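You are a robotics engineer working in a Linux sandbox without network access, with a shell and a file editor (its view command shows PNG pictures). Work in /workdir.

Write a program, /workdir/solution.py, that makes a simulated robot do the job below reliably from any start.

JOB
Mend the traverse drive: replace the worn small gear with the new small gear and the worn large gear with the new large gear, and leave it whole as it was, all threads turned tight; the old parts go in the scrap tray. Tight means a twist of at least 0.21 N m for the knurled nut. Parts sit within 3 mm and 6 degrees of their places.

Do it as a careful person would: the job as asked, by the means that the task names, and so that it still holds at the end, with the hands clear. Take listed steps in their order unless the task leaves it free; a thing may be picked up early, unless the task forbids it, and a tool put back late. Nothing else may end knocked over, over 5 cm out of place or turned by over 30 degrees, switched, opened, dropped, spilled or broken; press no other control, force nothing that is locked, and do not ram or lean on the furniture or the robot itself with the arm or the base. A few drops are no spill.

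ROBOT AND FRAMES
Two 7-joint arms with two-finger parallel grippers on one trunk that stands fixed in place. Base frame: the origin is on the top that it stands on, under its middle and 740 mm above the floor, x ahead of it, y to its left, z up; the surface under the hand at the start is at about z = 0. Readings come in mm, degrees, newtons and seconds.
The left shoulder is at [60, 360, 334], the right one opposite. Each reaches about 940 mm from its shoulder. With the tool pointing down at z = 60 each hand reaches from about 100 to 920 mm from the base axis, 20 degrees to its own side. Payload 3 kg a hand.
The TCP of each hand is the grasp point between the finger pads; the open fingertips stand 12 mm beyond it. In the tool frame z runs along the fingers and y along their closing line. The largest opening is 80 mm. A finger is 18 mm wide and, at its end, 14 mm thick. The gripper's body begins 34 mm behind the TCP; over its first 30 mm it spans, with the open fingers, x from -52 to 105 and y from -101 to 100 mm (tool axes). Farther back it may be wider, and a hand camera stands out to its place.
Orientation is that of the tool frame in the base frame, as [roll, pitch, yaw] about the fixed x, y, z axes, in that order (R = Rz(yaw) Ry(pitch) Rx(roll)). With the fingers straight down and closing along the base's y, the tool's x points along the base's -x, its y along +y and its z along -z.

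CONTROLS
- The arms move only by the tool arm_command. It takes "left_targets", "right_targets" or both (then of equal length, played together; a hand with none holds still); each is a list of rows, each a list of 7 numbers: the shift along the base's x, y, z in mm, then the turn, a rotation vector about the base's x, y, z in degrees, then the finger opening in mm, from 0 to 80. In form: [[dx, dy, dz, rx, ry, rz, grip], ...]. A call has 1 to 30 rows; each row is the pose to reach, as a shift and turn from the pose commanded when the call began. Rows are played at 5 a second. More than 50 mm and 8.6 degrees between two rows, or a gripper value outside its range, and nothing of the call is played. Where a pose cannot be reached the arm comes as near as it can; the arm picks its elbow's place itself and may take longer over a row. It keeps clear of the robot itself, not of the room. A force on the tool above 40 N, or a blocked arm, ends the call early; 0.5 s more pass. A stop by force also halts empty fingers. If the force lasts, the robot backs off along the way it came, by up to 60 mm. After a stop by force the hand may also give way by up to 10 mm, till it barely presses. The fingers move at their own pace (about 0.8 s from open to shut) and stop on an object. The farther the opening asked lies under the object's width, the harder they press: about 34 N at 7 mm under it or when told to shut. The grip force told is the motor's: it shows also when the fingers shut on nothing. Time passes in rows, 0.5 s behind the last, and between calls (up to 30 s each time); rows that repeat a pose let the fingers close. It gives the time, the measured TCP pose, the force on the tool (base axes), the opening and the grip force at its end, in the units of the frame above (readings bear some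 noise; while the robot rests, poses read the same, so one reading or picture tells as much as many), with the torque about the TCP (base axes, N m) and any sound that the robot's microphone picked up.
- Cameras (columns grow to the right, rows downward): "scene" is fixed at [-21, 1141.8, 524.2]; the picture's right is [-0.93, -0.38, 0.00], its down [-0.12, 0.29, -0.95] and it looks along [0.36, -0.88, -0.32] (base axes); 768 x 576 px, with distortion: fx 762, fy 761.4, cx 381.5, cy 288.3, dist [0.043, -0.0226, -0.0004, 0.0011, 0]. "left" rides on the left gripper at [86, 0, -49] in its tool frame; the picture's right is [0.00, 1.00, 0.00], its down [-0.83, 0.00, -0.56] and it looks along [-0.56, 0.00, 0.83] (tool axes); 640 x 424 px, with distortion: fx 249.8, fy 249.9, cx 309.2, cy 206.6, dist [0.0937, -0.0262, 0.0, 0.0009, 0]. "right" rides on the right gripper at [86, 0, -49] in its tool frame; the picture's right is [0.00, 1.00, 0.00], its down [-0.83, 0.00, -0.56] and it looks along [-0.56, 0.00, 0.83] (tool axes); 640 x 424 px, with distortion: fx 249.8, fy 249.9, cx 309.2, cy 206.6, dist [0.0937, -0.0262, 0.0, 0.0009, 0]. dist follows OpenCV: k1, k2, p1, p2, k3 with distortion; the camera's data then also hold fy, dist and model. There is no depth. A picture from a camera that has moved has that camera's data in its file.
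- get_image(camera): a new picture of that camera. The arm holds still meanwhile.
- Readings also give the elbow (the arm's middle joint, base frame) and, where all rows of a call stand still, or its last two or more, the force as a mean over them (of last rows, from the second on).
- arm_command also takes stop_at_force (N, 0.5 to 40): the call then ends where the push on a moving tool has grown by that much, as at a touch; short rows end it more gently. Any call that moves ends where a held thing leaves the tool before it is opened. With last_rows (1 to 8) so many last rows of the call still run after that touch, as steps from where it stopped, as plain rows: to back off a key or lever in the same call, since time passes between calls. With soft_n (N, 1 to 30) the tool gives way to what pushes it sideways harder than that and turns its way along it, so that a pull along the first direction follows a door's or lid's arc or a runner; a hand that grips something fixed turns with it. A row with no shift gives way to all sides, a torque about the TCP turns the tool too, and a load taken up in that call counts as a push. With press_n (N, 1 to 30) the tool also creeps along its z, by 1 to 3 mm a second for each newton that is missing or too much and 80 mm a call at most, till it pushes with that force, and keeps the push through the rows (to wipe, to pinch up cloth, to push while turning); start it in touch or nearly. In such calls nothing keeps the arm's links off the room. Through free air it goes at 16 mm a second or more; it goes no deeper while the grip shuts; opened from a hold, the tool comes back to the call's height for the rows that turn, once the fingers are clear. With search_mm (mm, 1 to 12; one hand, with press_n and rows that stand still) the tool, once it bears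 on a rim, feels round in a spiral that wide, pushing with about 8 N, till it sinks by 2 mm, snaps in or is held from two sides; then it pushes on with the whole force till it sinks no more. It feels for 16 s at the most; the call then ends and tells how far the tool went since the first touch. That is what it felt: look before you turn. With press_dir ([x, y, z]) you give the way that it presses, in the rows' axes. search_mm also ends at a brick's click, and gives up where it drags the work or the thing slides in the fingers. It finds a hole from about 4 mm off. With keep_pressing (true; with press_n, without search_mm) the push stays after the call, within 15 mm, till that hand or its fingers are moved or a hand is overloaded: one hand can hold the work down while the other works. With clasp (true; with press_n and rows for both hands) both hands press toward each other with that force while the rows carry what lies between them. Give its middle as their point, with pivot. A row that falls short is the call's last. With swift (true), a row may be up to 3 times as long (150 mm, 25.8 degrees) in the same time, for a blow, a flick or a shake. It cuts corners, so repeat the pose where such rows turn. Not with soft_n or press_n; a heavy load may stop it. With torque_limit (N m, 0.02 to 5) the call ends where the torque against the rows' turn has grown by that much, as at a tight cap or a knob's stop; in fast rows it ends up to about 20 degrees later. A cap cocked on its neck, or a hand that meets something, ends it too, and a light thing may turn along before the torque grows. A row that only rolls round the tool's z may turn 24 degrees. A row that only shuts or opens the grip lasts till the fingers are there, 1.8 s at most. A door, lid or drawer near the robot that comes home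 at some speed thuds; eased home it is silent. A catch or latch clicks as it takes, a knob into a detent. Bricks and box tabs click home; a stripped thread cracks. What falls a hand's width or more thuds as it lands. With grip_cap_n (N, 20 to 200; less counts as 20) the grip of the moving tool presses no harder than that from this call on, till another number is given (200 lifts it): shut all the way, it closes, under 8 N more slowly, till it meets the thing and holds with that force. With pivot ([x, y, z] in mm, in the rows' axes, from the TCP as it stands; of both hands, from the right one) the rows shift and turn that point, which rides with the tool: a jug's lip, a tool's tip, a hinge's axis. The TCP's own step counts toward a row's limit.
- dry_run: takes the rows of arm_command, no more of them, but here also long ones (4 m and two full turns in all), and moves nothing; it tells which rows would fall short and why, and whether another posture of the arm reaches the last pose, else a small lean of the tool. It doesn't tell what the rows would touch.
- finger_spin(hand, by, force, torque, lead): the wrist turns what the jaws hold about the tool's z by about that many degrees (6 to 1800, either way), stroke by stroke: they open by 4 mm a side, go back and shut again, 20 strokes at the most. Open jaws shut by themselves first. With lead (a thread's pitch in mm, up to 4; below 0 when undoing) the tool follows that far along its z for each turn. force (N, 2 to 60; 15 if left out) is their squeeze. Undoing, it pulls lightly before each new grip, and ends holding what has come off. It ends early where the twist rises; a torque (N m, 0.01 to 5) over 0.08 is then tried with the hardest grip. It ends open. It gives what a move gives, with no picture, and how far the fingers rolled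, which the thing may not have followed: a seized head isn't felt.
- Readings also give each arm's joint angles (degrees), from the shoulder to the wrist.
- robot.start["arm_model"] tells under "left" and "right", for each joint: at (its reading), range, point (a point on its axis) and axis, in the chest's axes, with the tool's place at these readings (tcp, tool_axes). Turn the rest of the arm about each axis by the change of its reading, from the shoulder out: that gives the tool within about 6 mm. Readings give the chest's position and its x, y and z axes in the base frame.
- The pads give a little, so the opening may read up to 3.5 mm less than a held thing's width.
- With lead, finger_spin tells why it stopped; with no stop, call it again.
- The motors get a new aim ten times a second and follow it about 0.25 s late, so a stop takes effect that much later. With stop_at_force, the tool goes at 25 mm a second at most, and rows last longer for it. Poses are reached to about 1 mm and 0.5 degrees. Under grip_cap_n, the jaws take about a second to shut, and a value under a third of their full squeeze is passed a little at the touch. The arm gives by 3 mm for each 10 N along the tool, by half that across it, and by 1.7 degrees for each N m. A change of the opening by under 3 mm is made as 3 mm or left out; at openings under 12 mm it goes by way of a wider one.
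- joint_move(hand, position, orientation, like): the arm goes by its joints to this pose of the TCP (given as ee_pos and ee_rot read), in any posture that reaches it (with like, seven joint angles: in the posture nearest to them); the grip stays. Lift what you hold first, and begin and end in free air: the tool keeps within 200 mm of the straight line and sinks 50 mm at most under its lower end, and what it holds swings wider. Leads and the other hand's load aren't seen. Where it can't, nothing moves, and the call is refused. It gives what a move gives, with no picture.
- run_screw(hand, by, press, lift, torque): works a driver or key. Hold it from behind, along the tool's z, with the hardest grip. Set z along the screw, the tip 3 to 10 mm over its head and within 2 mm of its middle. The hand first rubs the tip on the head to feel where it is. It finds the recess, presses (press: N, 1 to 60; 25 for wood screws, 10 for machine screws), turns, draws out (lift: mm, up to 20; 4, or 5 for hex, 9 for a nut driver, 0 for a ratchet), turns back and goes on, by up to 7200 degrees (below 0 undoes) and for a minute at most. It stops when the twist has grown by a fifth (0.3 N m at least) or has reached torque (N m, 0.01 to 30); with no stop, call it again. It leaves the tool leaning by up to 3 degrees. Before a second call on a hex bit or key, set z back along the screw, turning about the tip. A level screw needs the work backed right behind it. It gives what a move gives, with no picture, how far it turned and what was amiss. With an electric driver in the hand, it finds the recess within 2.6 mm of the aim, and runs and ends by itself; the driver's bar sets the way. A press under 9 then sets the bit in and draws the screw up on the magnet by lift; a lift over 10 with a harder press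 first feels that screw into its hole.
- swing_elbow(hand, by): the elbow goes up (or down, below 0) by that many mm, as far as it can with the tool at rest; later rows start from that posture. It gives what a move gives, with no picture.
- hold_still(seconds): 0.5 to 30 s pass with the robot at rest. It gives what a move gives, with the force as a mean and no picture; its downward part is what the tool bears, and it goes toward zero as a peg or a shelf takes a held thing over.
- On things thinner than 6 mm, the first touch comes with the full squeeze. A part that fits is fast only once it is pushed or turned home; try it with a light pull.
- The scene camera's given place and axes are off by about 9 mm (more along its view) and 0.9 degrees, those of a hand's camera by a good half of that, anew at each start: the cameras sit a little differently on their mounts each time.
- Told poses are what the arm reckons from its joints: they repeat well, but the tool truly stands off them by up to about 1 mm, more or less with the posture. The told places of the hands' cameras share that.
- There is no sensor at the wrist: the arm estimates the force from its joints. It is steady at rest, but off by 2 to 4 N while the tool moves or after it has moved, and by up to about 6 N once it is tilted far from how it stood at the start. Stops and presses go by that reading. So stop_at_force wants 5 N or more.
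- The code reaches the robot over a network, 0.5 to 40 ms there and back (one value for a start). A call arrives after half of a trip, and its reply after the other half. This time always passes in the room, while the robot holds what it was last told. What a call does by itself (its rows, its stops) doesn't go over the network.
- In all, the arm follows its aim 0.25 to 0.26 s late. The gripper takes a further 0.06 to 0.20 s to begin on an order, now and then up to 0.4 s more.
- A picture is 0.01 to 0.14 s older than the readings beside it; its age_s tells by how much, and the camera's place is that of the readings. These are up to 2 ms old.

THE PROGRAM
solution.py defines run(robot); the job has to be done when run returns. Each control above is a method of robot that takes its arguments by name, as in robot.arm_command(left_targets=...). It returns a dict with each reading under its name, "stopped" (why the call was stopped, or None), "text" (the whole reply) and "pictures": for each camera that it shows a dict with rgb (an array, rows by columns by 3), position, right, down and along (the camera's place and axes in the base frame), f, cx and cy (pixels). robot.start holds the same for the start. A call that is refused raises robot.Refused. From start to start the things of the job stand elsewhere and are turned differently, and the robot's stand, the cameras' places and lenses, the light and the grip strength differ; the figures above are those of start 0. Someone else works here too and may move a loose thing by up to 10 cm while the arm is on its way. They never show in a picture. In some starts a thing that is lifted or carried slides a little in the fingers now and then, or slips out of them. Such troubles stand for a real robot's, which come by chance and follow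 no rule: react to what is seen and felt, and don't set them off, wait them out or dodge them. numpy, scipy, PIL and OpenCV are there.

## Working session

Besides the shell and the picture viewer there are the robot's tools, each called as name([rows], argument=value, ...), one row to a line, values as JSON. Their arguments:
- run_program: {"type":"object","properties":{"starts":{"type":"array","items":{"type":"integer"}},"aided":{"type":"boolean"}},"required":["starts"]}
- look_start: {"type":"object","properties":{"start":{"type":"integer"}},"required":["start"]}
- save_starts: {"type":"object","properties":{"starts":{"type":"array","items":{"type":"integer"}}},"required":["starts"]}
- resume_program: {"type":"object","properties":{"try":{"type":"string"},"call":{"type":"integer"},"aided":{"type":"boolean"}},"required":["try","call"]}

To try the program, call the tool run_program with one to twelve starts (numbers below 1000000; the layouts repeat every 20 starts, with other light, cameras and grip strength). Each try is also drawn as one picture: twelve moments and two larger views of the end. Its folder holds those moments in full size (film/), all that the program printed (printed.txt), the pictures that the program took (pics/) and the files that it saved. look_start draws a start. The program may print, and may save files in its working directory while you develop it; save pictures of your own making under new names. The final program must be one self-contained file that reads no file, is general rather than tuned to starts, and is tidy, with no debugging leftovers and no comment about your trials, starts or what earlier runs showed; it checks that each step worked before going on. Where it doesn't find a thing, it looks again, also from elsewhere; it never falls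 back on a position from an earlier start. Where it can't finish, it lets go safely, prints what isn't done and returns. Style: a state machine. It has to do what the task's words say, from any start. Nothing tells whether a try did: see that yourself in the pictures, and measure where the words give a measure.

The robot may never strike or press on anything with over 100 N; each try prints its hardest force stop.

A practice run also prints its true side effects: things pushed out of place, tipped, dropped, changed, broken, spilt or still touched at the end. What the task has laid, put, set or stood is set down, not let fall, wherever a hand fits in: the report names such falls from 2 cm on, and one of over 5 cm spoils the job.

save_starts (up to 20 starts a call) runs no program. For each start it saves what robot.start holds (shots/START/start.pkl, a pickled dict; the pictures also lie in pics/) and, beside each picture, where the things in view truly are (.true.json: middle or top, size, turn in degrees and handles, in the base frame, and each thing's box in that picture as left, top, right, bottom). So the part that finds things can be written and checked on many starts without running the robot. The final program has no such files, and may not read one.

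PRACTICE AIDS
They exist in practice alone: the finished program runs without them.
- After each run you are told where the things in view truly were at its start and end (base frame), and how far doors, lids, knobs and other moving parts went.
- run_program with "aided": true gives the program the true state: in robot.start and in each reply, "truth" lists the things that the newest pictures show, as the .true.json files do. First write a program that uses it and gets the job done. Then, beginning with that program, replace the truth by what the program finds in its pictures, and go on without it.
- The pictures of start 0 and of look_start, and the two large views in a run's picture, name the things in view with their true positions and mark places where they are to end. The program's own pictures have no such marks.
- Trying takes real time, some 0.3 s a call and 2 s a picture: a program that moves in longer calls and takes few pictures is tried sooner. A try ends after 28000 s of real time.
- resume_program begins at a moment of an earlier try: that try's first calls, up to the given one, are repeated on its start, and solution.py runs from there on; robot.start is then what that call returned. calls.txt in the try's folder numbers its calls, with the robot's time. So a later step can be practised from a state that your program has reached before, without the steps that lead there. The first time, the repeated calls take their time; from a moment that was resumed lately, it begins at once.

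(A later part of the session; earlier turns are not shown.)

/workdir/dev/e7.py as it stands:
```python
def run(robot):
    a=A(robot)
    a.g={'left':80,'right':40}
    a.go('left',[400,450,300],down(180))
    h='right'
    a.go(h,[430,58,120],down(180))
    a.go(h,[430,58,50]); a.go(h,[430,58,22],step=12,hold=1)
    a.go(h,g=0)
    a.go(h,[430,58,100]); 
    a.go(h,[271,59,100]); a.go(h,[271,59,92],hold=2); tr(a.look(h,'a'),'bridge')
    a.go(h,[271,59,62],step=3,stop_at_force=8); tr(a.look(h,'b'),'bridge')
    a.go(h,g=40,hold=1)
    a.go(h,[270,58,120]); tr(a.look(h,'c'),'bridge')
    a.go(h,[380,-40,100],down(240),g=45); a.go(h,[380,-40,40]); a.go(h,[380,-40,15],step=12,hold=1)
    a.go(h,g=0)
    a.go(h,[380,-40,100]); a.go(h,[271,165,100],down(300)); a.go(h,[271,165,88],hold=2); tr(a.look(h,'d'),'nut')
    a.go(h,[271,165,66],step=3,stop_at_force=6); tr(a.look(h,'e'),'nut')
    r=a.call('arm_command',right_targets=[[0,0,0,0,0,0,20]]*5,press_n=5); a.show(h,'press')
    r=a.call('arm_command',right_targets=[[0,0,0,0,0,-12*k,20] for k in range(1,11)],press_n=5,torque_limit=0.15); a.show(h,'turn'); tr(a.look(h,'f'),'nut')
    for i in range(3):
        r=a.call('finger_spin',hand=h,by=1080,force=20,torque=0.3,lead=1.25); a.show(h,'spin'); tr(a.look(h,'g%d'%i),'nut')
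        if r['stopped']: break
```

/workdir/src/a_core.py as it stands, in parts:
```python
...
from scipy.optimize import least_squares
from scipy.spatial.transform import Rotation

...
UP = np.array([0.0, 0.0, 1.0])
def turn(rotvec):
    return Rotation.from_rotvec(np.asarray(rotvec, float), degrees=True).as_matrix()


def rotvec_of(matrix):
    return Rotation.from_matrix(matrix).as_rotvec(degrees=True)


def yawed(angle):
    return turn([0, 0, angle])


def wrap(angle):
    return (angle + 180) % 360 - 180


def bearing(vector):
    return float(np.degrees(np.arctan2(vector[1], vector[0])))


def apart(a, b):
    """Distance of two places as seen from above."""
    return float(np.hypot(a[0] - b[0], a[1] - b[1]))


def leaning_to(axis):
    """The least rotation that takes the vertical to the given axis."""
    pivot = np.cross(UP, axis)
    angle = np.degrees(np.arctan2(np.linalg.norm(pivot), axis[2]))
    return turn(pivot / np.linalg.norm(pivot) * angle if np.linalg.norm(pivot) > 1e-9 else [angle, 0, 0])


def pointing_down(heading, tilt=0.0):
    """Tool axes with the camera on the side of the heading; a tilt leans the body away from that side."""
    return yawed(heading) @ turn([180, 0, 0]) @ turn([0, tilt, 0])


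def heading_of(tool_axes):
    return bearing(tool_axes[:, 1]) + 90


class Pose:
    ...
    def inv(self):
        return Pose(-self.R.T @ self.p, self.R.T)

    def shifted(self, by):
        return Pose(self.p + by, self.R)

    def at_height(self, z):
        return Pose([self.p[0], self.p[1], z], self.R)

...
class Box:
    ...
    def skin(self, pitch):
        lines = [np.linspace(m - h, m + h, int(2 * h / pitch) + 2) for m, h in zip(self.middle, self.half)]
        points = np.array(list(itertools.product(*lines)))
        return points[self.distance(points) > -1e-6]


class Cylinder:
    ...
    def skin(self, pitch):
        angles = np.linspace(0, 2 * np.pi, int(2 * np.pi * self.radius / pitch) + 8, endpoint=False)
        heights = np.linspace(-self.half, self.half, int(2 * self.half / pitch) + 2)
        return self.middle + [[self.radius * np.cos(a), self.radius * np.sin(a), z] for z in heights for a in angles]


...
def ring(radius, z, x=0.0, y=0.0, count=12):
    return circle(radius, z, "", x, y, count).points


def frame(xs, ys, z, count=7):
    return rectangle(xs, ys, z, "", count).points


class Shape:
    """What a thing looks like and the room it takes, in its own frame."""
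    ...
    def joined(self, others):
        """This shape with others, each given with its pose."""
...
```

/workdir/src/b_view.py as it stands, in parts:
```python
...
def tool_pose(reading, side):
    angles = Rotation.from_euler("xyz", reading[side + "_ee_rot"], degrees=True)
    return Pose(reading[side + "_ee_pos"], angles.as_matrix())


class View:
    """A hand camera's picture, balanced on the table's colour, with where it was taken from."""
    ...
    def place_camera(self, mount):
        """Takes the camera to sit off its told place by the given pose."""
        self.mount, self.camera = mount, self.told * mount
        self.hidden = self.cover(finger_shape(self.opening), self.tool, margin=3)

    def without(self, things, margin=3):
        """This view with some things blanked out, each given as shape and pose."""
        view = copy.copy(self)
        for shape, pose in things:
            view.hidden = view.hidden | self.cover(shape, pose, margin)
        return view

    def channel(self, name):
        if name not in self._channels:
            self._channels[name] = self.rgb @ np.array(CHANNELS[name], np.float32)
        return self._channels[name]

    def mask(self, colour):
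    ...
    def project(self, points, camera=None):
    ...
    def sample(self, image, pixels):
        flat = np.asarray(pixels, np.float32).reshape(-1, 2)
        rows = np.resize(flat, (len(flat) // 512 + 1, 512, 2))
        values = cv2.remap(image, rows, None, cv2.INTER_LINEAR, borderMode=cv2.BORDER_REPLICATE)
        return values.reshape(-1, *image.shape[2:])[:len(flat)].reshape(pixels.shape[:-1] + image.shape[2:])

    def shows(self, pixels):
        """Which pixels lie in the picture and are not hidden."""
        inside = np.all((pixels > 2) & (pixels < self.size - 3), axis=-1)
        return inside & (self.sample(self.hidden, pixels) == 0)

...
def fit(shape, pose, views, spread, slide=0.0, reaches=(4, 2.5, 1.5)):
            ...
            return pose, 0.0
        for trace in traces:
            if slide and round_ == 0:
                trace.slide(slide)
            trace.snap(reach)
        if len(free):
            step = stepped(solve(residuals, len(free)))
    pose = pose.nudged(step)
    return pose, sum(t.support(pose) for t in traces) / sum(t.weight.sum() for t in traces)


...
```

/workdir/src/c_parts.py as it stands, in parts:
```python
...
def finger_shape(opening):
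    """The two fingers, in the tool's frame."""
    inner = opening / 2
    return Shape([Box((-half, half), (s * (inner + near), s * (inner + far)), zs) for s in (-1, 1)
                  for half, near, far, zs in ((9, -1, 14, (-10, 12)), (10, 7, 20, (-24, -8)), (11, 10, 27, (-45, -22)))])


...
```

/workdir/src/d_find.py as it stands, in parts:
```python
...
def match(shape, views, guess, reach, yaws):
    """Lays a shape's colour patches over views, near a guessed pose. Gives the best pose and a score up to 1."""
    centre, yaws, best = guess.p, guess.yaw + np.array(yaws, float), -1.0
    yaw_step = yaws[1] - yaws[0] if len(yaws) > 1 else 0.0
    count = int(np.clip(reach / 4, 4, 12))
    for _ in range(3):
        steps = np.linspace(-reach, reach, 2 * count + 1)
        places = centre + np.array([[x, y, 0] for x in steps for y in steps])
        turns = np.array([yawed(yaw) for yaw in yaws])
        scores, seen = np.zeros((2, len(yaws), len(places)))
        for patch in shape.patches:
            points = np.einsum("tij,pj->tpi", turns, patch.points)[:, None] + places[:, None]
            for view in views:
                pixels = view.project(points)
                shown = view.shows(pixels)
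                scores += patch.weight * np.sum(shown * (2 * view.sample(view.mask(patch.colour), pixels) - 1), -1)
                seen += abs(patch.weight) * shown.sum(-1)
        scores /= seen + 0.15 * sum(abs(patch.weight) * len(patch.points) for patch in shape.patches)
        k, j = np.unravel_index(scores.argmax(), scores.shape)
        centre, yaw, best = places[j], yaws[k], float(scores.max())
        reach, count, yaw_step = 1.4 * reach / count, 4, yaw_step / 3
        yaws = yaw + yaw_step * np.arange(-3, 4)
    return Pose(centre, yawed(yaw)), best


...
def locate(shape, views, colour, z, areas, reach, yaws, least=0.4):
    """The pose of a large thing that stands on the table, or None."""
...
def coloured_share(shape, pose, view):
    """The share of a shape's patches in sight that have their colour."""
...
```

```bash
cd /workdir && python - <<'E'
v=open('src/b_view.py').read()
v=v.replace('''    return pose, sum(t.support(pose) for t in traces) / sum(t.weight.sum() for t in traces)
''','''    least = 0.4 * sum(edge.weight * len(edge.points) for edge in shape.edges)
    return pose, sum(t.support(pose) for t in traces) / sum(max(t.weight.sum(), least) for t in traces)
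''')
v=v.replace('''    def channel(self''','''    def from_tool(self):
        """This view with the tool's frame in place of the base frame."""
        view = copy.copy(self)
        view.camera = self.tool.inv() * self.camera
        return view

    def channel(self''')
open('src/b_view.py','w').write(v)
d=open('src/d_find.py').read()
d=d.replace('''        scores /= seen + 0.15 * sum(abs(patch.weight) * len(patch.points) for patch in shape.patches)
''','''        scores /= max(seen.max(), 0.5 * sum(abs(patch.weight) * len(patch.points) for patch in shape.patches))
''')
open('src/d_find.py','w').write(d)
E
cat > src/e_bench.py <<'E'
# ---------------------------------------------------------------- what is known of the bench


class Place(Enum):
    MOUNTED = auto()
    STARTED = auto()  # a nut on its thread, not tight
    HELD = auto()
    LOOSE = auto()
    SCRAPPED = auto()


@dataclass(eq=False)
class Part:
    name: str
    kind: Kind
    seat: Pose  # in the drive's frame
    place: Place
    pose: Pose = None  # where it was last seen, when off the drive


TRUNK = Shape([Cylinder(50, (0, 70)), Cylinder(38, (70, 450))])


class Bench:
    def __init__(self):
        self.drive = self.tray = self.board = self.leaflet = None
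        self.overviews, self.taken_spots = [], []
        self.nuts = [Part(f"nut at the {end} end", NUT, Pose([0, y, NUT_Z]), Place.MOUNTED)
                     for end, y in (("far", -STUD_Y), ("pinion's", STUD_Y))]
        self.bridge = Part("bridge", BRIDGE, Pose([0, 0, BRIDGE_Z]), Place.MOUNTED)
        self.worn = [Part("worn small gear", WORN_SMALL, Pose([0, SMALL_Y, GEAR_Z]), Place.MOUNTED),
                     Part("worn large gear", WORN_LARGE, Pose([0, LARGE_Y, GEAR_Z]), Place.MOUNTED)]
        self.new = [Part("new small gear", NEW_SMALL, Pose([0, SMALL_Y, GEAR_Z]), Place.LOOSE),
                    Part("new large gear", NEW_LARGE, Pose([0, LARGE_Y, GEAR_Z]), Place.LOOSE)]
        self.parts = [*self.nuts, self.bridge, *self.worn, *self.new]

    def assembly(self, but=None):
        """The drive as it now stands."""
        return PLATE.joined((part.kind.shape, part.seat) for part in self.parts
                            if part.place is Place.MOUNTED and part is not but)

    def lying(self, but=None):
        return [part for part in self.parts
                if part.place in (Place.LOOSE, Place.SCRAPPED) and part.pose and part is not but]

    def obstacles(self, but=None):
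        """Points on everything that a hand has to keep off."""
        things = [(TRUNK, Pose()), (self.assembly(but), self.drive), (TRAY, self.tray), (BOARD, self.board),
                  (LEAFLET, self.leaflet)] + [(part.kind.shape, part.pose) for part in self.lying(but)]
        return np.vstack([pose(shape.skin(14.0 if shape is LEAFLET else 8.0)) for shape, pose in things if pose])

    def uncluttered(self, view, kind=None):
        """A view without the things whose colours could be taken for a part's."""
        things = [(LEAFLET, self.leaflet), (TRAY, self.tray if kind is NUT else None)]
        return view.without([(shape, pose) for shape, pose in things if pose])

    def read_overviews(self):
        """Finds the large things in the overviews."""
        self.leaflet = locate(LEAFLET, self.overviews, "white", 30, (8e3, 3e5), 220, range(-45, 46, 6)) or self.leaflet
        views = [self.uncluttered(view) for view in self.overviews]
        self.drive = self.drive or locate(PLATE, views, "teal", 14, (3e3, 3e4), 45, range(0, 360, 10))
        self.tray = locate(TRAY, views, "red", 20, (8e3, 6e4), 50, range(0, 180, 10))
        self.board = locate(BOARD, views, "wood", 12, (6e3, 25e3), 40, range(0, 180, 10))

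    def spot(self, part, views, least):
        """The poses at which the views show a loose part, the likeliest first."""
        others = [other.pose if other.place is not Place.MOUNTED else self.drive * other.seat for other in self.parts
                  if other is not part and other.kind.colour == part.kind.colour and other.place is not Place.HELD]
        found = sorted((entry for view in views for entry in sightings(part.kind, self.uncluttered(view, part.kind))),
                       key=lambda entry: -entry[1])
        poses = []
        for pose, support in found:
            if support > least and all(apart(pose.p, known.p) > 20 for known in others + poses if known):
                poses.append(pose)
        return poses

    def bare(self, points):
        """Which points of the table the overviews show bare."""
        bare = np.zeros(points.shape[:-1], bool)
        for view in self.overviews:
            pixels = view.project(points)
            bare |= view.shows(pixels) & (view.sample(view.mask("table"), pixels) > 0.5)
        return bare

    def free_spots(self, kind):
        """Poses on the bare table with room all round for a part."""
        places = np.array([[x, y, 0] for x in range(100, 581, 20) for y in range(-340, 441, 20)], float)
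        taken = np.vstack([self.obstacles(), *self.taken_spots])
        nearest = cKDTree(taken[taken[:, 2] < 40, :2])
        spots = []
        for yaw in (0,) if kind.is_round else self.drive.yaw + np.arange(-90, 91, 30):
            points = places[:, None] + footprint(kind) @ yawed(yaw).T
            free = self.bare(points).all(1) & (nearest.query(points[..., :2])[0].min(1) > 15)
            spots += [Pose(place, yawed(yaw)) for place in places[free]]
        return spots

    def tray_spots(self):
        return [self.tray * Pose([x, y, TRAY_FLOOR]) for x in range(-52, 53, 13) for y in range(-32, 33, 16)]


def footprint(kind):
    """Points of the table that have to be bare for a part to be put there."""
    if kind.is_round:
        return np.vstack([ring(kind.radius + 16, 0, count=16), ring(kind.radius / 2, 0, count=6)])
    return np.array([[x, y, 0] for x in (-28, 0, 28) for y in range(-125, 126, 25)], float)


E
cat > src/f_hand.py <<'E'
# ---------------------------------------------------------------- the hands

CARRY_Z, HIGH_Z = 100.0, 335.0  # of the TCP: a held part clears the drive; the hand clears everything
CAMERA_AT, CAMERA_AXIS = np.array([86.0, 0, -49]), np.array([-0.56, 0, 0.83])
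WRIST_MIDDLE = -45.0  # of the last joint's range


class Setback(Exception):
    """A step did not go as it should."""


class Hand:
    def __init__(self, robot, side, readings):
        self.robot, self.side, self.readings = robot, side, readings
        self.sign = 1 if side == "left" else -1
        self.shoulder = np.array([60, 360 * self.sign, 0.0])
        self.opening = 80.0
        self.mount = Pose()
        self.drive = None  # the drive's pose as this arm reckons it
        self.part = self.hold = None  # what it holds, and that part's pose in the tool's frame

    def call(self, control, **arguments):
        reply = getattr(self.robot, control)(**arguments)
        self.readings.update({name: value for name, value in reply.items() if name.startswith(("left_", "right_"))})
        return reply

    @property
    def pose(self):
        return tool_pose(self.readings, self.side)

    @property
    def width(self):
        return self.readings[self.side + "_grip_width"]

    def look(self):
        picture = self.call("get_image", camera=self.side)["pictures"][self.side]
        return View(picture, self.pose, self.width, self.mount)

    def past_load(self, view):
        """A view without what the hand holds."""
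        return view.without([(self.part.kind.shape, view.tool * self.hold)], margin=6) if self.part else view

    # Planning.

    def azimuth(self, point):
        return bearing(point - self.shoulder)

    def heading_for(self, point, wrist):
        """The heading that puts the last joint at about that angle."""
        return 180 + self.azimuth(point) + self.sign * wrist

    def stretch(self, point):
        """How awkward it is to work at a point; 0 is easy."""
        reach = apart(point, self.shoulder)
        return (max(440 - reach, 0) / 70) ** 2 + (max(reach - 620, 0) / 80) ** 2

    def strain(self, tool):
        """How awkward a pose is; 0 is easy."""
        wrist = wrap(self.sign * (heading_of(tool.R) - self.heading_for(tool.p, WRIST_MIDDLE)))
        return self.stretch(tool.p - 200 * tool.axis) + (max(abs(wrist) - 100, 0) / 30) ** 2

    def shape(self, opening=None, hold=None):
        """The room that the hand takes, in the tool's frame."""
        others = [(finger_shape(self.width if opening is None else opening), Pose())]
        return GRIPPER_BODY.joined(others + ([(self.part.kind.shape, hold)] if hold else []))

    def sweep(self, waypoints, step, degrees):
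        """Poses through the waypoints, leg by leg, with the wrist turned whichever way stays in its range."""
        legs, start, wrist = [], self.pose, self.readings[self.side + "_joint angles"][6]
        for goal in waypoints:
            twist = wrap(heading_of(goal.R) - heading_of(start.R))
            wrist += self.sign * (twist - wrap(self.azimuth(goal.p) - self.azimuth(start.p)))
            if abs(wrist - WRIST_MIDDLE) > 180 and abs(twist) > 1:
                unwind = 360 * np.sign(wrist - WRIST_MIDDLE)
                twist, wrist = twist - self.sign * unwind, wrist - unwind
            swing = rotvec_of(yawed(-twist) @ goal.R @ start.R.T)
            count = max(np.linalg.norm(goal.p - start.p) / step, np.hypot(twist, np.linalg.norm(swing)) / degrees)
            if count > 0.01:
                legs.append([Pose(start.p + (goal.p - start.p) * s, yawed(twist * s) @ turn(swing * s) @ start.R)
                             for s in np.linspace(0, 1, int(count) + 2)[1:]])
                start = goal
        return legs

    def rows(self, poses):
        now = self.pose
        rows = [[*(pose.p - now.p), *rotvec_of(pose.R @ now.R.T), self.opening] for pose in poses]
        return {self.side + "_targets": np.array(rows).tolist()}

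    def can_follow(self, waypoints):
        poses = sum(self.sweep(waypoints, 150, 45), [])
        return not poses or "fall short" not in self.call("dry_run", **self.rows(poses[:30]))["text"]

    def routes(self, goal, middle):
        """Ways to a pose, the plainest first."""
        for z in (CARRY_Z, 170):
            start, end = (pose.at_height(max(pose.p[2], z)) for pose in (self.pose, goal))
            yield [start, end, goal]
            yield [start, Pose(start.p, end.R), end, goal]
            yield [start, Pose(end.p, start.R), end, goal]
            yield [start, Pose(middle + z * UP, start.R), Pose(middle + z * UP, end.R), end, goal]
        yield [self.pose.at_height(HIGH_Z), goal.at_height(HIGH_Z), goal]

    def travel(self, goal, bench, then=()):
        """Goes to a pose by a clear way from whose end the poses in then are in reach. Tells if there was one."""
        shape, obstacles = self.shape(hold=self.hold), bench.obstacles()
        needed = min(6.0, *(clearance(shape, pose, obstacles) - 0.5 for pose in (self.pose, goal)))
        clear = (route for route in self.routes(goal, bench.drive.p)
                 if all(clearance(shape, pose, obstacles) > needed for leg in self.sweep(route, 20, 10) for pose in leg))
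        for route in itertools.islice(clear, 3):
            if self.can_follow([*route, *then]):
                self.go(*route)
                return True
        return False

    # Moving.

    def play(self, poses, **options):
        """Plays poses as rows. Gives the reason if the arm stopped."""
        for first in range(0, len(poses), 30):
            batch = poses[first:first + 30]
            stopped = self.call("arm_command", **self.rows(batch), **options)["stopped"]
            if self.part and not self.grips(self.part.kind):
                raise Setback(f"the {self.part.name} slipped out of the fingers")
            if stopped:
                return stopped
            if "press_n" not in options and np.linalg.norm(self.pose.p - batch[-1].p) > 9:
                raise Setback(f"the {self.side} arm fell short")
        return None

    def go(self, *waypoints, step=35.0):
        stopped = self.play([pose for leg in self.sweep(waypoints, step, 7.5) for pose in leg + leg[-1:]])
        if stopped:
            raise Setback(f"the {self.side} arm was stopped: {stopped}")

    def settle(self, goal):
        """Comes to a nearby pose as exactly as the arm can."""
        for _ in range(3):
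            now = self.pose
            if np.linalg.norm(goal.p - now.p) < 0.3 and np.linalg.norm(rotvec_of(goal.R @ now.R.T)) < 0.25:
                return
            self.go(goal, step=12.0)

    def feel_to(self, goal, force):
        """Goes slowly to a pose, or till the tool touches. Gives the way that is left, along the move."""
        way = goal.p - self.pose.p
        way /= max(np.linalg.norm(way), 1e-9)
        left = float((goal.p - self.pose.p) @ way)
        for _ in range(4):
            touched = self.play(sum(self.sweep([goal], 4.0, 4.0), []), stop_at_force=force)
            before, left = left, float((goal.p - self.pose.p) @ way)
            if not touched or before - left < 2.5 or left < 2.5:
                break
        return left

    def rise(self, by, way=UP):
        self.go(self.pose.shifted(by * way), step=6.0)

    def set_fingers(self, opening):
        self.opening = float(np.clip(opening, 0, 80))
        if abs(self.opening - self.width) > 1.5:
            self.call("arm_command", **self.rows([self.pose]))

    def grips(self, kind):
        return kind.width - 4.5 < self.width < kind.width + 3

    def take(self, part, pose):
        """Shuts the fingers on a part that lies at a pose."""
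        self.set_fingers(part.kind.width - 7)
        self.call("arm_command", **self.rows([self.pose] * 2))
        if not self.grips(part.kind):
            raise Setback(f"the fingers missed the {part.name}")
        self.part, self.hold, part.place = part, self.pose.inv() * pose, Place.HELD
        self.hold.p[1] = self.hold.p[1] - self.hold(part.kind.grip)[1]

    def let_go(self, place):
        """Opens the fingers on the held part, which is then in that place."""
        part, part_pose = self.part, self.pose * self.hold
        self.part = self.hold = None
        part.place, part.pose = place, part_pose
        self.set_fingers(part.kind.width + FINGER_PLAY)
        self.call("arm_command", **self.rows([self.pose]))

    def check_hold(self):
        """Measures how the held part sits in the fingers. Gives the view."""
        view, kind = self.look(), self.part.kind
        spread = (3, 0.6, 3, 0.7, 5, 0 if kind.is_round else 0.7)
        hold, support = fit(kind.shape, self.hold, [view.from_tool()], spread, slide=4.5)
        if support < 0.7:
            for swing in (0, -12, 12, -25, 25, -40, 40):
                seed = Pose(R=turn([0, swing, 0])) * self.hold
                other, its_support = fit(kind.shape, seed, [view.from_tool()], spread, slide=15)
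                if its_support > support + 0.08:
                    hold, support = other, its_support
        if support > 0.4:
            self.hold = hold
        return view

    def tool_for(self, target, heading):
        """The tool's pose that puts the held part at a pose; a round part's own turn follows from the heading."""
        if not self.part.kind.is_round:
            return target * self.hold.inv()
        upright = pointing_down(heading)
        axes = leaning_to(upright @ self.hold.axis).T @ upright
        return Pose(target.p - axes @ self.hold.p, axes)

    def gate(self):
        return Pose([410, 400 * self.sign, HIGH_Z], pointing_down(180))

    def rest(self):
        return Pose([230, 700 * self.sign, HIGH_Z], pointing_down(180 + 20 * self.sign))


FINGER_PLAY = 16.0  # how much wider than a part the jaws stand


def clearance(shape, tool, obstacles):
    """How far a hand at a pose is from the table and the obstacles, up to 20 mm."""
    near = obstacles[np.sum((obstacles - tool(np.array([25.0, 0, -120]))) ** 2, 1) < 260 ** 2]
    gap = shape.distance(tool.inv()(near)).min() if len(near) else 20.0
    return float(min(gap, tool(shape.skin(200.0))[:, 2].min() + 1.0, 20.0))


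def grasp_pose(kind, pose, heading, tilt):
    """The tool's pose on a part; a tilted hand grips higher, so that the fingers' corners stay as high."""
    lift = max(12 * np.cos(np.radians(tilt)) + 9 * abs(np.sin(np.radians(tilt))) - 12, 0)
    base = leaning_to(pose.axis) if kind.is_round else pose.R
    return Pose(pose(kind.grip) + lift * pose.axis, base @ pointing_down(heading, tilt))


E
cat > src/g_job.py <<'E'
# ---------------------------------------------------------------- the job

HOVER = 45.0  # from which a hand comes down on a part
TIGHT_TORQUE = 0.3  # N m
MOST_SETBACKS = 8  # for one step

STATIONS = (  # for the overviews: x, y on the hand's own side, tilt; a later round looks from elsewhere
    {"left": ((380, 330, 30), (380, 60, 30), (430, 130, 0)), "right": ((380, 240, 30), (430, 180, 0))},
    {"left": ((470, 420, 30), (330, 120, 38), (480, 0, 15)), "right": ((470, 340, 25), (330, 60, 38))})


class State(Enum):
    SURVEY = auto()
    CALIBRATE = auto()
    CHOOSE = auto()
    UNSCREW = auto()
    PULL_OFF = auto()
    FIND = auto()
    PICK_UP = auto()
    PUT_ASIDE = auto()
    SCRAP = auto()
    SEAT = auto()
    START_NUT = auto()
    TIGHTEN = auto()
    INSPECT = auto()
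    RECOVER = auto()
    GIVE_UP = auto()
    DONE = auto()


class Mender:
    """The state machine. Each state is the method of its name, which gives the next state."""

    def __init__(self, robot):
        self.robot, self.bench = robot, Bench()
        readings = dict(robot.hold_still(seconds=0.5))
        self.hands = [Hand(robot, side, readings) for side in ("left", "right")]
        self.hand = None  # the one at work; the other rests
        bench = self.bench
        self.steps = ([(part, Place.LOOSE) for part in (*bench.nuts, bench.bridge)]
                      + [(part, Place.SCRAPPED) for part in bench.worn]
                      + [(part, Place.MOUNTED) for part in (*bench.new, bench.bridge, *bench.nuts[::-1])])
        self.setbacks = self.surveys = 0
        self.tried = []  # the grasps of this step

    @property
    def part(self):
        return self.steps[0][0]

    def run(self):
        state = State.SURVEY
        while state is not State.DONE:
            try:
                state = self.enter(state)
            except (Setback, self.robot.Refused) as trouble:
                print(f"{state.name}: {trouble}")
                self.setbacks += 1
                state = State.RECOVER if self.setbacks <= MOST_SETBACKS else State.GIVE_UP

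    def enter(self, state):
        return getattr(self, state.name.lower())()

    # Shared moves.

    def use(self, hand):
        """Brings a hand to work, after the other has gone to rest."""
        if hand is self.hand:
            return hand
        if self.hand:
            self.withdraw()
        self.hand = hand
        hand.go(hand.gate())
        return hand

    def withdraw(self):
        hand = self.hand
        if hand.pose.p[2] > 280 or not hand.travel(hand.gate(), self.bench):
            hand.go(hand.pose.at_height(HIGH_Z), hand.gate())
        hand.go(hand.rest())
        hand.call("swing_elbow", hand=hand.side, by=200)
        self.hand = None

    def reach(self, options, what, opening=None):
        """Goes to the best option that is in reach, and gives its key. An option is (cost, hand, poses, key).

        The hand goes to the first of the poses; the others have to be in reach from there.
        """
        options = sorted(options, key=lambda option: option[0] + 0.7 * (option[1] is not self.hand))
        for hand in dict.fromkeys(option[1] for option in options):
            self.use(hand)
            if opening:
                hand.set_fingers(opening)
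            for _, _, poses, key in [option for option in options if option[1] is hand][:30]:
                if hand.travel(poses[0], self.bench, then=poses[1:]):
                    return key
        raise Setback(f"no hand reaches {what}")

    def roomy(self, options, opening, but=None, loaded=False):
        """The easiest of the options whose poses are clear, with the cost of a tight fit added."""
        obstacles, kept = self.bench.obstacles(but), []
        shapes = {hand: hand.shape(opening, hand.hold if loaded else None) for hand in {option[1] for option in options}}
        for cost, hand, poses, key in sorted(options, key=lambda option: option[0]):
            if sum(option[1] is hand for option in kept) < 60:
                gap = clearance(shapes[hand], poses[-1], obstacles)
                if gap > 0.5 and all(clearance(shapes[hand], pose, obstacles) > 0.5 for pose in poses[:-1]):
                    kept.append((cost + 3 / gap, hand, poses, key))
        return kept

    def look_at(self, point, distance, hands=None):
        options = []
        for hand, heading, tilt in itertools.product(hands or self.hands, range(0, 360, 30), (10, 30, 50)):
            axes = pointing_down(heading, tilt)
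            tool = Pose(point - axes @ (CAMERA_AT + distance * CAMERA_AXIS), axes)
            twist = abs(wrap(heading - heading_of(hand.pose.R)))
            options.append((hand.strain(tool) + tilt / 40 + twist / 300, hand, [tool], None))
        self.reach(self.roomy(options, 60), "a place to look from", opening=60)
        return self.hand.look()

    def seat_of(self, part, view):
        """The pose of a part's seat, with the drive's place checked in a view from close by."""
        hand = self.hand
        drive, support = fit(self.bench.assembly(), hand.drive, [hand.past_load(view)], (0.4, 0.4, 0, 0, 0, 0.15))
        return (drive if support > 0.4 and apart(drive.p, hand.drive.p) < 2.5 else hand.drive) * part.seat

    def over_seat(self, part, hands, headings):
        """Brings an open hand over a part on the drive. Gives the heading."""
        kind, options = part.kind, []
        for hand, heading in itertools.product(hands, headings):
            tool = grasp_pose(kind, hand.drive * part.seat, heading, 0)
            cost = hand.strain(tool) + (hand.stretch(self.bench.tray.p) / 3 if part in self.bench.worn else 0)
            options.append((cost + self.blame(hand, heading), hand, [tool.shifted(HOVER * UP), tool], heading))
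        opening = kind.width + FINGER_PLAY
        heading = self.reach(self.roomy(options, opening, but=part), f"the {part.name}", opening)
        self.tried.append((self.hand, heading))
        return heading

    def blame(self, hand, heading):
        """The cost of trying again what has been tried."""
        return sum(0.5 + 1.5 * (abs(wrap(heading - before)) < 20) for used, before in self.tried if used is hand)

    def come_down(self, grasp, way=UP):
        hand = self.hand
        hand.settle(grasp.shifted(way * ((hand.pose.p - grasp.p) @ way)))
        if hand.feel_to(grasp, 8) > 2.5:
            raise Setback(f"the fingers met something on the way down to the {self.part.name}")

    def nut_hand(self, nut):
        return min(self.hands, key=lambda hand: hand.stretch((hand.drive * nut.seat).p))

    def nut_height(self, seat, expected):
        """How far the nut on a stud stands above its seat, or None."""
        view = self.hand.look()
        fits = [fit(NUT.shape, seat.shifted(z * UP), [view], (0.3, 0.3, 4, 0, 0, 0), slide=4.5) for z in expected]
        pose, support = max(fits, key=lambda entry: entry[1])
        return pose.p[2] - seat.p[2] if support > 0.45 else None

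    def onto_nut(self):
        """Brings the open fingers round the nut on its stud. Gives its seat and its height above that."""
        hand = self.nut_hand(self.part)
        stud = (hand.drive * self.part.seat).p
        heading = self.over_seat(self.part, [hand], [hand.heading_for(stud, WRIST_MIDDLE + d) for d in (0, -50, 50)])
        seat = self.seat_of(self.part, hand.look())
        height = self.nut_height(seat, (0, 4, 8))
        if height is None:
            self.part.place, self.part.pose = Place.LOOSE, seat
            raise Setback(f"the {self.part.name} is not on its stud")
        self.come_down(grasp_pose(NUT, seat.shifted(max(height, 0) * UP), heading, 0))
        return seat, height

    def spin(self, seat, height, **arguments):
        """Squares the open hand up on the nut and spins it. Gives why that stopped."""
        hand = self.hand
        hand.settle(grasp_pose(NUT, seat.shifted(max(height, 0.3) * UP), heading_of(hand.pose.R), 0))
        stopped = hand.call("finger_spin", hand=hand.side, **arguments)["stopped"] or ""
        hand.opening = min(hand.width, 80.0)
        return stopped

    def set_down(self, spots, place, check):
        """Puts the held part down at the best of the spots; check sees whether that is still free."""
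        hand, kind = self.hand, self.part.kind
        options = []
        for spot in sorted(spots, key=lambda spot: self.spot_cost(spot, place))[:25]:
            for heading in range(0, 360, 30) if kind.is_round else (0,):
                tool = hand.tool_for(spot, heading)
                twist = abs(wrap(heading_of(tool.R) - heading_of(hand.pose.R)))
                cost = self.spot_cost(spot, place) + hand.strain(tool) + twist / 200
                options.append((cost, hand, [tool.shifted(35 * UP), tool], (spot, heading)))
        spot, heading = self.reach(self.roomy(options, kind.width + FINGER_PLAY, loaded=True), "a place to put it")
        check(spot, hand.past_load(hand.check_hold()))
        tool = hand.tool_for(spot, heading)
        hand.settle(tool.at_height(hand.pose.p[2]))
        if hand.feel_to(tool.shifted(-4 * UP), 6) > 8:
            self.bench.taken_spots.append(spot(footprint(kind)))
            raise Setback(f"the {self.part.name} met something on the way down")
        hand.let_go(place)
        self.part.pose = Pose([*self.part.pose.p[:2], spot.p[2]], spot.R)
        hand.rise(HOVER)
        if coloured_share(kind.shape, self.part.pose, hand.look()) < 0.5:
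            self.part.place = Place.LOOSE
            raise Setback(f"the {self.part.name} is not where it was put")

    def spot_cost(self, spot, place):
        hand = self.hand
        cost = hand.stretch(spot.p) + apart(spot.p, hand.pose.p) / 200
        if place is Place.LOOSE:
            cost += apart(spot.p, self.bench.drive.p) / 200
        return cost

    # The states.

    def survey(self):
        """Looks the bench over from above."""
        if not self.surveys:
            for hand in self.hands:
                hand.go(hand.pose.at_height(max(hand.pose.p[2], HIGH_Z)))
            for self.hand in sorted(self.hands, key=lambda hand: -hand.sign * hand.pose.p[1]):
                self.withdraw()
        stations, self.surveys = STATIONS[self.surveys % len(STATIONS)], self.surveys + 1
        views = []
        for hand in sorted(self.hands, key=lambda hand: hand is not self.hand):
            self.use(hand)
            if hand.pose.p[2] < 280:
                hand.travel(hand.gate(), self.bench)
            for x, y, tilt in stations[hand.side]:
                hand.opening = 80.0
                hand.go(Pose([x, y * hand.sign, 305], pointing_down(180, tilt)))
                views.append((hand, hand.look()))
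        self.overviews = views
        self.bench.overviews = [view for _, view in views]
        self.bench.read_overviews()
        if not (self.bench.drive and self.bench.tray):
            raise Setback("the drive or the tray is not in sight")
        return State.CHOOSE

    def calibrate(self):
        """Finds from views round the drive how a hand's camera sits, and where that arm has the drive."""
        bench = self.bench
        hand = self.use(min((hand for hand in self.hands if not hand.drive), key=lambda hand: hand is not self.hand))
        views = []
        for wrist, along, z in ((55, 55, 135), (55, -55, 135), (-35, 0, 170), (-125, 0, 150)):
            axes = pointing_down(hand.heading_for(bench.drive.p, wrist), 10)
            if hand.travel(Pose(bench.drive([0, along, z + 10 * self.setbacks]) - 12 * axes[:, 0], axes), bench):
                views.append(hand.look())
        if len(views) < 3:
            raise Setback(f"the {hand.side} hand cannot look round the drive")
        mount, drive, quality = calibrate(bench.assembly(), bench.drive, views)
        if quality < 0.6:
            bench.drive = None
            raise Setback(f"the {hand.side} camera's views of the drive do not agree")
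        hand.mount, hand.drive, bench.drive = mount, drive, drive
        for owner, view in self.overviews:
            view.place_camera(owner.mount)
        if all(hand.drive for hand in self.hands):
            bench.read_overviews()
            for gear in bench.new:
                gear.pose = next(iter(bench.spot(gear, bench.overviews, 0.8)), None)
        return State.CHOOSE

    def choose(self):
        """Picks the state that brings the present step on."""
        if not (self.bench.drive and self.bench.tray):
            return State.SURVEY
        if not all(hand.drive for hand in self.hands):
            return State.CALIBRATE
        while self.steps and self.part.place is self.steps[0][1] and not self.setback_pending():
            self.steps.pop(0)
            self.setbacks, self.tried = 0, []
        if not self.steps:
            return State.INSPECT
        part, goal = self.steps[0]
        if part.place is Place.LOOSE:
            return State.FIND
        if part.place is Place.HELD:
            fitting = State.START_NUT if part.kind is NUT else State.SEAT
            return {Place.LOOSE: State.PUT_ASIDE, Place.SCRAPPED: State.SCRAP, Place.MOUNTED: fitting}[goal]
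        if goal is Place.MOUNTED:
            return State.TIGHTEN
        return State.UNSCREW if part.kind is NUT else State.PULL_OFF

    def setback_pending(self):
        return False

    def unscrew(self):
        seat, height = self.onto_nut()
        hand = self.hand
        for _ in range(7):
            stopped = self.spin(seat, height, by=-1800, force=30, torque=1.0, lead=-THREAD_PITCH)
            self.part.place = Place.STARTED
            if "come off" in stopped:
                hand.take(self.part, Pose(hand.pose([0, 0, 15])))
                hand.rise(25)
                return State.CHOOSE
            height = self.nut_height(seat, (height, hand.pose.p[2] - seat(NUT.grip)[2]))
            if height is None:
                raise Setback(f"the {self.part.name} is out of sight")
        raise Setback(f"the {self.part.name} does not come off")

    def pull_off(self):
        part = self.part
        heading = self.over_seat(part, self.hands, range(0, 360, 15) if part.kind.is_round else (0, 180))
        hand = self.hand
        seat = self.seat_of(part, hand.look())
        self.come_down(grasp_pose(part.kind, seat, heading, 0))
        hand.take(part, seat)
        hand.rise((SHAFT_TOP if part.kind.is_round else STUD_TOP) + 10 - seat.p[2])
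        return State.CHOOSE

    def find(self):
        """Looks closely where a loose part was last seen, then more widely."""
        part, bench = self.part, self.bench
        guess = part.pose or next(iter(bench.spot(part, bench.overviews, 0.7)), None)
        for distance in (180, 330, 180) if guess else ():
            point = guess(part.kind.grip) - 10 * UP
            seen = bench.spot(part, [self.look_at(point, distance)], 0.75)
            if seen:
                guess = part.pose = min(seen, key=lambda pose: apart(pose.p, guess.p))
                if distance == 180 and apart(guess(part.kind.grip), point) < 60:
                    return State.PICK_UP
        part.pose = None
        self.setbacks += 1
        print(f"FIND: the {part.name} is not in sight")
        return State.SURVEY if self.setbacks <= MOST_SETBACKS else State.GIVE_UP

    def pick_up(self):
        part, kind = self.part, self.part.kind
        goal = self.bench.tray if part in self.bench.worn else self.bench.drive * part.seat
        options = []
        for hand, heading, tilt in itertools.product(self.hands, range(0, 360, 15) if kind.is_round else (0, 180),
                                                     (0, 15, -15, 30, -30, 42, 52)):
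            tool = grasp_pose(kind, part.pose, heading, tilt)
            cost = (hand.strain(tool) / (1 + abs(tilt) / 15) + hand.stretch(goal.p) / 2 + self.blame(hand, heading)
                    + (4 + abs(tilt) / 12 if tilt else 0))
            options.append((cost, hand, [tool.shifted(HOVER * part.pose.axis), tool], (heading, tilt)))
        opening = kind.width + FINGER_PLAY
        heading, tilt = self.reach(self.roomy(options, opening, but=part), f"the {part.name}", opening)
        hand = self.hand
        self.tried.append((hand, heading))
        flat = part.pose.tilt < 5
        seed = Pose(part.pose.p, yawed(part.pose.yaw)) if flat else part.pose
        lean = 0 if flat else 3
        pose, support = fit(kind.shape, seed, [hand.look()], (3, 3, 1.5, lean, lean, 0 if kind.is_round else 2), slide=9)
        if support < 0.55:
            raise Setback(f"the {part.name} is no longer where it was")
        if flat and abs(pose.p[2]) < 3:
            pose = pose.at_height(0.0)
        part.pose = pose
        self.come_down(grasp_pose(kind, pose, heading, tilt), pose.axis)
        hand.take(part, pose)
        hand.rise(30, pose.axis)
        hand.check_hold()
        return State.PUT_ASIDE if tilt else State.CHOOSE

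    def put_aside(self):
        def check(spot, view):
            pixels = view.project(spot(footprint(self.part.kind)))
            bare = view.sample(view.mask("table"), pixels)[view.shows(pixels)]
            if len(bare) > 4 and bare.mean() < 0.85:
                self.bench.taken_spots.append(spot(footprint(self.part.kind)))
                raise Setback("the spot is no longer free")

        self.hand.check_hold()
        self.set_down(self.bench.free_spots(self.part.kind), Place.LOOSE, check)
        return State.CHOOSE

    def scrap(self):
        def check(_, view):
            tray, score = match(TRAY, [self.bench.uncluttered(view)], self.bench.tray, 120, range(-30, 31, 10))
            if score > 0.3 and apart(tray.p, self.bench.tray.p) > 15:
                self.bench.tray = tray
                raise Setback("the tray has moved")

        self.hand.check_hold()
        self.set_down(self.bench.tray_spots(), Place.SCRAPPED, check)
        return State.CHOOSE

    def over_with_load(self, headings, tip, turn_by=0):
        """Brings the held part just over the tips that it goes onto. Gives its seat and the tool's pose there."""
        hand, part = self.hand, self.part
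        above = tip + 6 - part.seat.p[2]
        options = []
        for heading in headings:
            poses = [hand.tool_for((hand.drive * part.seat).shifted(z * UP), heading + twist)
                     for z, twist in ((above, 0), (above / 2, turn_by / 2), (0, turn_by))]
            options.append((hand.strain(poses[0]), hand, poses, heading))
        options = self.roomy(options, part.kind.width + FINGER_PLAY)
        if not options:
            return None, None
        heading = self.reach(options, f"the seat of the {part.name}")
        seat = self.seat_of(part, hand.check_hold())
        home = hand.tool_for(seat, heading)
        hand.settle(home.shifted(above * UP))
        return seat, home

    def seat(self):
        """Slides a gear onto its shaft, or the bridge onto the studs."""
        hand, part, kind = self.hand, self.part, self.part.kind
        tip = SHAFT_TOP if kind.is_round else STUD_TOP
        seat, home = self.over_with_load(range(0, 360, 15) if kind.is_round else (0,), tip)
        if not seat:
            return State.PUT_ASIDE
        for _ in range(4):
            gap = hand.feel_to(hand.pose.at_height(home.p[2] - 2), 8) - 2
            if gap < 2:
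                break
            if kind.is_round and gap < 15:
                now, axis = hand.pose, Pose((hand.pose * hand.hold).p)
                twists = (4, 8, 12, 8, 4, 0, -4, -8, -12, -8, -4, 0)
                hand.play([axis * Pose(R=yawed(twist)) * axis.inv() * now for twist in twists], press_n=4)
            else:
                hand.play([hand.pose] * 2, press_n=10, search_mm=4)
        else:
            raise Setback(f"the {part.name} does not go home")
        hand.let_go(Place.MOUNTED)
        hand.rise(HOVER + 10)
        pose, support = fit(kind.shape, seat, [hand.look()], (0.3, 0.3, 4, 0, 0, 0), slide=4.5)
        print("seated", part.name, support, pose.p - seat.p)
        return State.CHOOSE

    def start_nut(self):
        """Sets a nut on its stud and gives it half a turn under a light push."""
        hand, part = self.hand, self.part
        middle = hand.heading_for((hand.drive * part.seat).p, WRIST_MIDDLE)
        seat, home = self.over_with_load([middle + 90 + d for d in (0, -20, 20)], STUD_TOP, turn_by=-180)
        if not seat:
            return State.PUT_ASIDE
        gap = hand.feel_to(home.shifted(4 * UP), 6) + 4
        if gap > 10.5:
            hand.play([hand.pose] * 2, press_n=8, search_mm=3)
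        now, axis = hand.pose, Pose((hand.pose * hand.hold).p)
        hand.play([axis * Pose(R=yawed(-twist)) * axis.inv() * now for twist in np.arange(7.5, 181, 7.5)], press_n=5)
        if (hand.pose * hand.hold).p[2] - seat.p[2] > 11:
            raise Setback(f"the {part.name} does not find its thread")
        hand.let_go(Place.STARTED)
        hand.rise(HOVER)
        return State.CHOOSE

    def tighten(self):
        seat, height = self.onto_nut()
        for _ in range(8):
            stopped = self.spin(seat, height, by=1080, force=20, torque=TIGHT_TORQUE, lead=THREAD_PITCH)
            height = self.nut_height(seat, (height, self.hand.pose.p[2] - seat(NUT.grip)[2]))
            if height is None:
                raise Setback(f"the {self.part.name} is out of sight")
            if "twist" in stopped and height < 1.2:
                self.part.place = Place.MOUNTED
                self.hand.set_fingers(NUT.width + FINGER_PLAY)
                self.hand.rise(HOVER)
                return State.CHOOSE
        raise Setback(f"the {self.part.name} does not get tight")

    def inspect(self):
        self.withdraw()
        print("The drive is mended.")
        return State.DONE

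    def recover(self):
        """Backs the hand off and takes stock of what it holds."""
        hand = self.hand
        if hand and hand.part and not hand.grips(hand.part.kind):
            hand.let_go(Place.LOOSE)
            self.part.pose = Pose([*self.part.pose.p[:2], 0])
        if hand and not hand.part:
            hand.set_fingers(max(hand.opening, self.part.kind.width + FINGER_PLAY))
        if hand and hand.pose.p[2] < CARRY_Z:
            hand.rise(CARRY_Z - hand.pose.p[2])
        return State.CHOOSE

    def give_up(self):
        for part, goal in self.steps:
            print(f"Not done: the {part.name} is not {goal.name.lower()}.")
        return State.DONE


def run(robot):
    Mender(robot).run()
E
sed -i 's/^from scipy.spatial.transform import Rotation/from scipy.spatial import cKDTree\nfrom scipy.spatial.transform import Rotation/' src/a_core.py
cat > dev/hooks.py <<'E'


# ---- dev hooks
import pickle as _pk, time as _time, traceback as _tb
_LOG=open('log.txt','w'); _N={'v':0,'c':0,'t':0.0,'truth':{}}
def _P(p): return None if p is None else f"({p.p[0]:.1f},{p.p[1]:.1f},{p.p[2]:.1f} h{heading_of(p.R) if p.R[2,2]<0 else p.yaw:.1f} t{min(p.tilt,180-p.tilt):.1f})"
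def _log(*a): print(f"[{_N['t']:.0f} c{_N['c']}]",*a,file=_LOG,flush=True)
_print=print
def print(*a,**k):
    if 'file' in k: return _print(*a,**k)
    _log('PRINT',*a)
    if not str(a[0]).startswith('seated'): _print(*a)
_call=Hand.call
def _c(self,control,**k):
    r=_call(self,control,**k); _N['c']+=1; _N['t']=r.get('time_s',_N['t']); _N['last']=r
    for t in r.get('truth') or []:
        if 'centre' in t: _N['truth'][t['name']]=t
    ex=[l for l in r['text'].split('\n') if not l.startswith(('time_s','left_','right_','chest','left joints','right joints'))]
    s=self.side
    if control=='dry_run':
        if 'fall short' in r['text']: _log('  dry short',r['text'][:160].replace('\n',' | '))
    elif control!='get_image':
        o={a:b for a,b in k.items() if not a.endswith('targets') and a!='hand'}
        _log('  ',control[:6],s[0],len(k.get(s+'_targets',[])),o or '',_P(self.pose),'F',r.get(s+'_wrist_force'),'w',self.width,'q',[int(v) for v in self.readings[s+'_joint angles']],*ex)
    return r
Hand.call=_c
_look=Hand.look
def _l(self):
    v=_look(self); r=_N['last']; _N['v']+=1; v.no=_N['v']
    rec={k:x for k,x in self.readings.items() if k!='pictures'}; rec.update(pic=r['pictures'][self.side],hand=self.side,truth=r.get('truth'),mount=(self.mount.p,self.mount.R),state=_N.get('state'),hold=self.hold and (self.hold.p,self.hold.R),part=self.part and self.part.name)
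    _pk.dump(rec,open(f"v{_N['v']:03d}.pkl",'wb')); _log('  view',_N['v']); return v
Hand.look=_l
_enter=Mender.enter
def _e(self,state):
    _N['state']=state.name
    if state.name!='CHOOSE': _log('STATE',state.name,self.steps[0][0].name if self.steps else '')
    try: n=_enter(self,state)
    except (Setback,self.robot.Refused): raise
    except Exception: _log(_tb.format_exc()); raise
    if state.name in('SURVEY','CALIBRATE'):
        b=self.bench; _log('  bench',*map(_P,(b.drive,b.tray,b.board,b.leaflet,b.new[0].pose,b.new[1].pose)),[(h.mount.p.round(1).tolist(),_P(h.drive)) for h in self.hands])
    if state.name in('FIND','PUT_ASIDE','SCRAP') and self.steps: _log('  part',_P(self.part.pose))
    return n
Mender.enter=_e
_fit=fit
def fit(shape,pose,views,spread,**k):
    r=_fit(shape,pose,views,spread,**k)
    if spread[0]<10: _log('  fit v%s'%getattr(views[0],'no',''),len(shape.edges),_P(pose),'->',_P(r[0]),'d',(r[0].p-pose.p).round(2).tolist(),'r',rotvec_of(r[0].R@pose.R.T).round(1).tolist(),'s %.2f'%r[1])
    return r
_cal=calibrate
def calibrate(*a):
    r=_cal(*a); _log('  calib q %.2f'%r[2]); return r
_sight=sightings
def sightings(kind,view):
    r=_sight(kind,view); _log('  sight v%s'%getattr(view,'no',''),[(_P(p),round(float(s),2)) for p,s in r[:3]]); return r
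E
cat > build.sh <<'E'
#!/bin/sh
cd /workdir
if [ "$1" = final ]; then cat src/*.py > solution.py; else cat src/*.py dev/hooks.py $1 > solution.py; fi
python -m py_compile solution.py && wc -l solution.py
E
chmod +x build.sh && ./build.sh && python dev/t4.py | cut -c1-230 | grep -v '^   '
```

```text
1517 solution.py
20 L[-2.9 -1.5] 0.7 D[0.8 3.2] 0.0 T[-1.5 -0.5] 0.0 B[ 0.6 -1.2] -0.3 [0.4 1.  0.4]
21 L[3.9 1.7] -0.7 D[-0.   3.4] 0.0 T[2.8 0.6] 0.0 B[-0.6 -3. ] -0.9 [0.2 1.2 0.4]
22 L[-1.3 -1.9] -0.7 D[-2.4  2.1] 0.0 T[-0.9 -0.3] 0.0 B[ 1.7 -0.4] -1.7 [0.2 1.1 0.9]
23 L[5.2 2.1] -1.3 D[0.7 5.2] 1.1 T[-1.2  0.1] 0.0 B[ 0.  -1.1] -0.3 [0.2 1.3 0.8]
25 L[0.9 3.1] -1.0 D[ 1.9 -1.3] 0.0 T[-1.   0.4] 0.0 B[-0.9 -2.2] -0.2 [0.4 1.  0.7]
27 L[0.1 1.3] 0.0 D[1.5 2.4] 0.0 T[-0.6  0.2] -1.1 B[-0. -3.] 0.7 [0.3 1.3 0.8]
28 L[1.7 4.3] -1.3 D[0.3 1.7] 1.1 T[-0.3  8.1] 0.0 B[0.5 0.5] -0.6 [0.2 1.3 0.5]
31 L[-0.   2.8] 0.0 D[ 0.3 -2.9] -1.1 T[-0.1 -0.6] 0.0 B[-1.2 -1.8] 0.8 [0.4 1.3 0.8]
```

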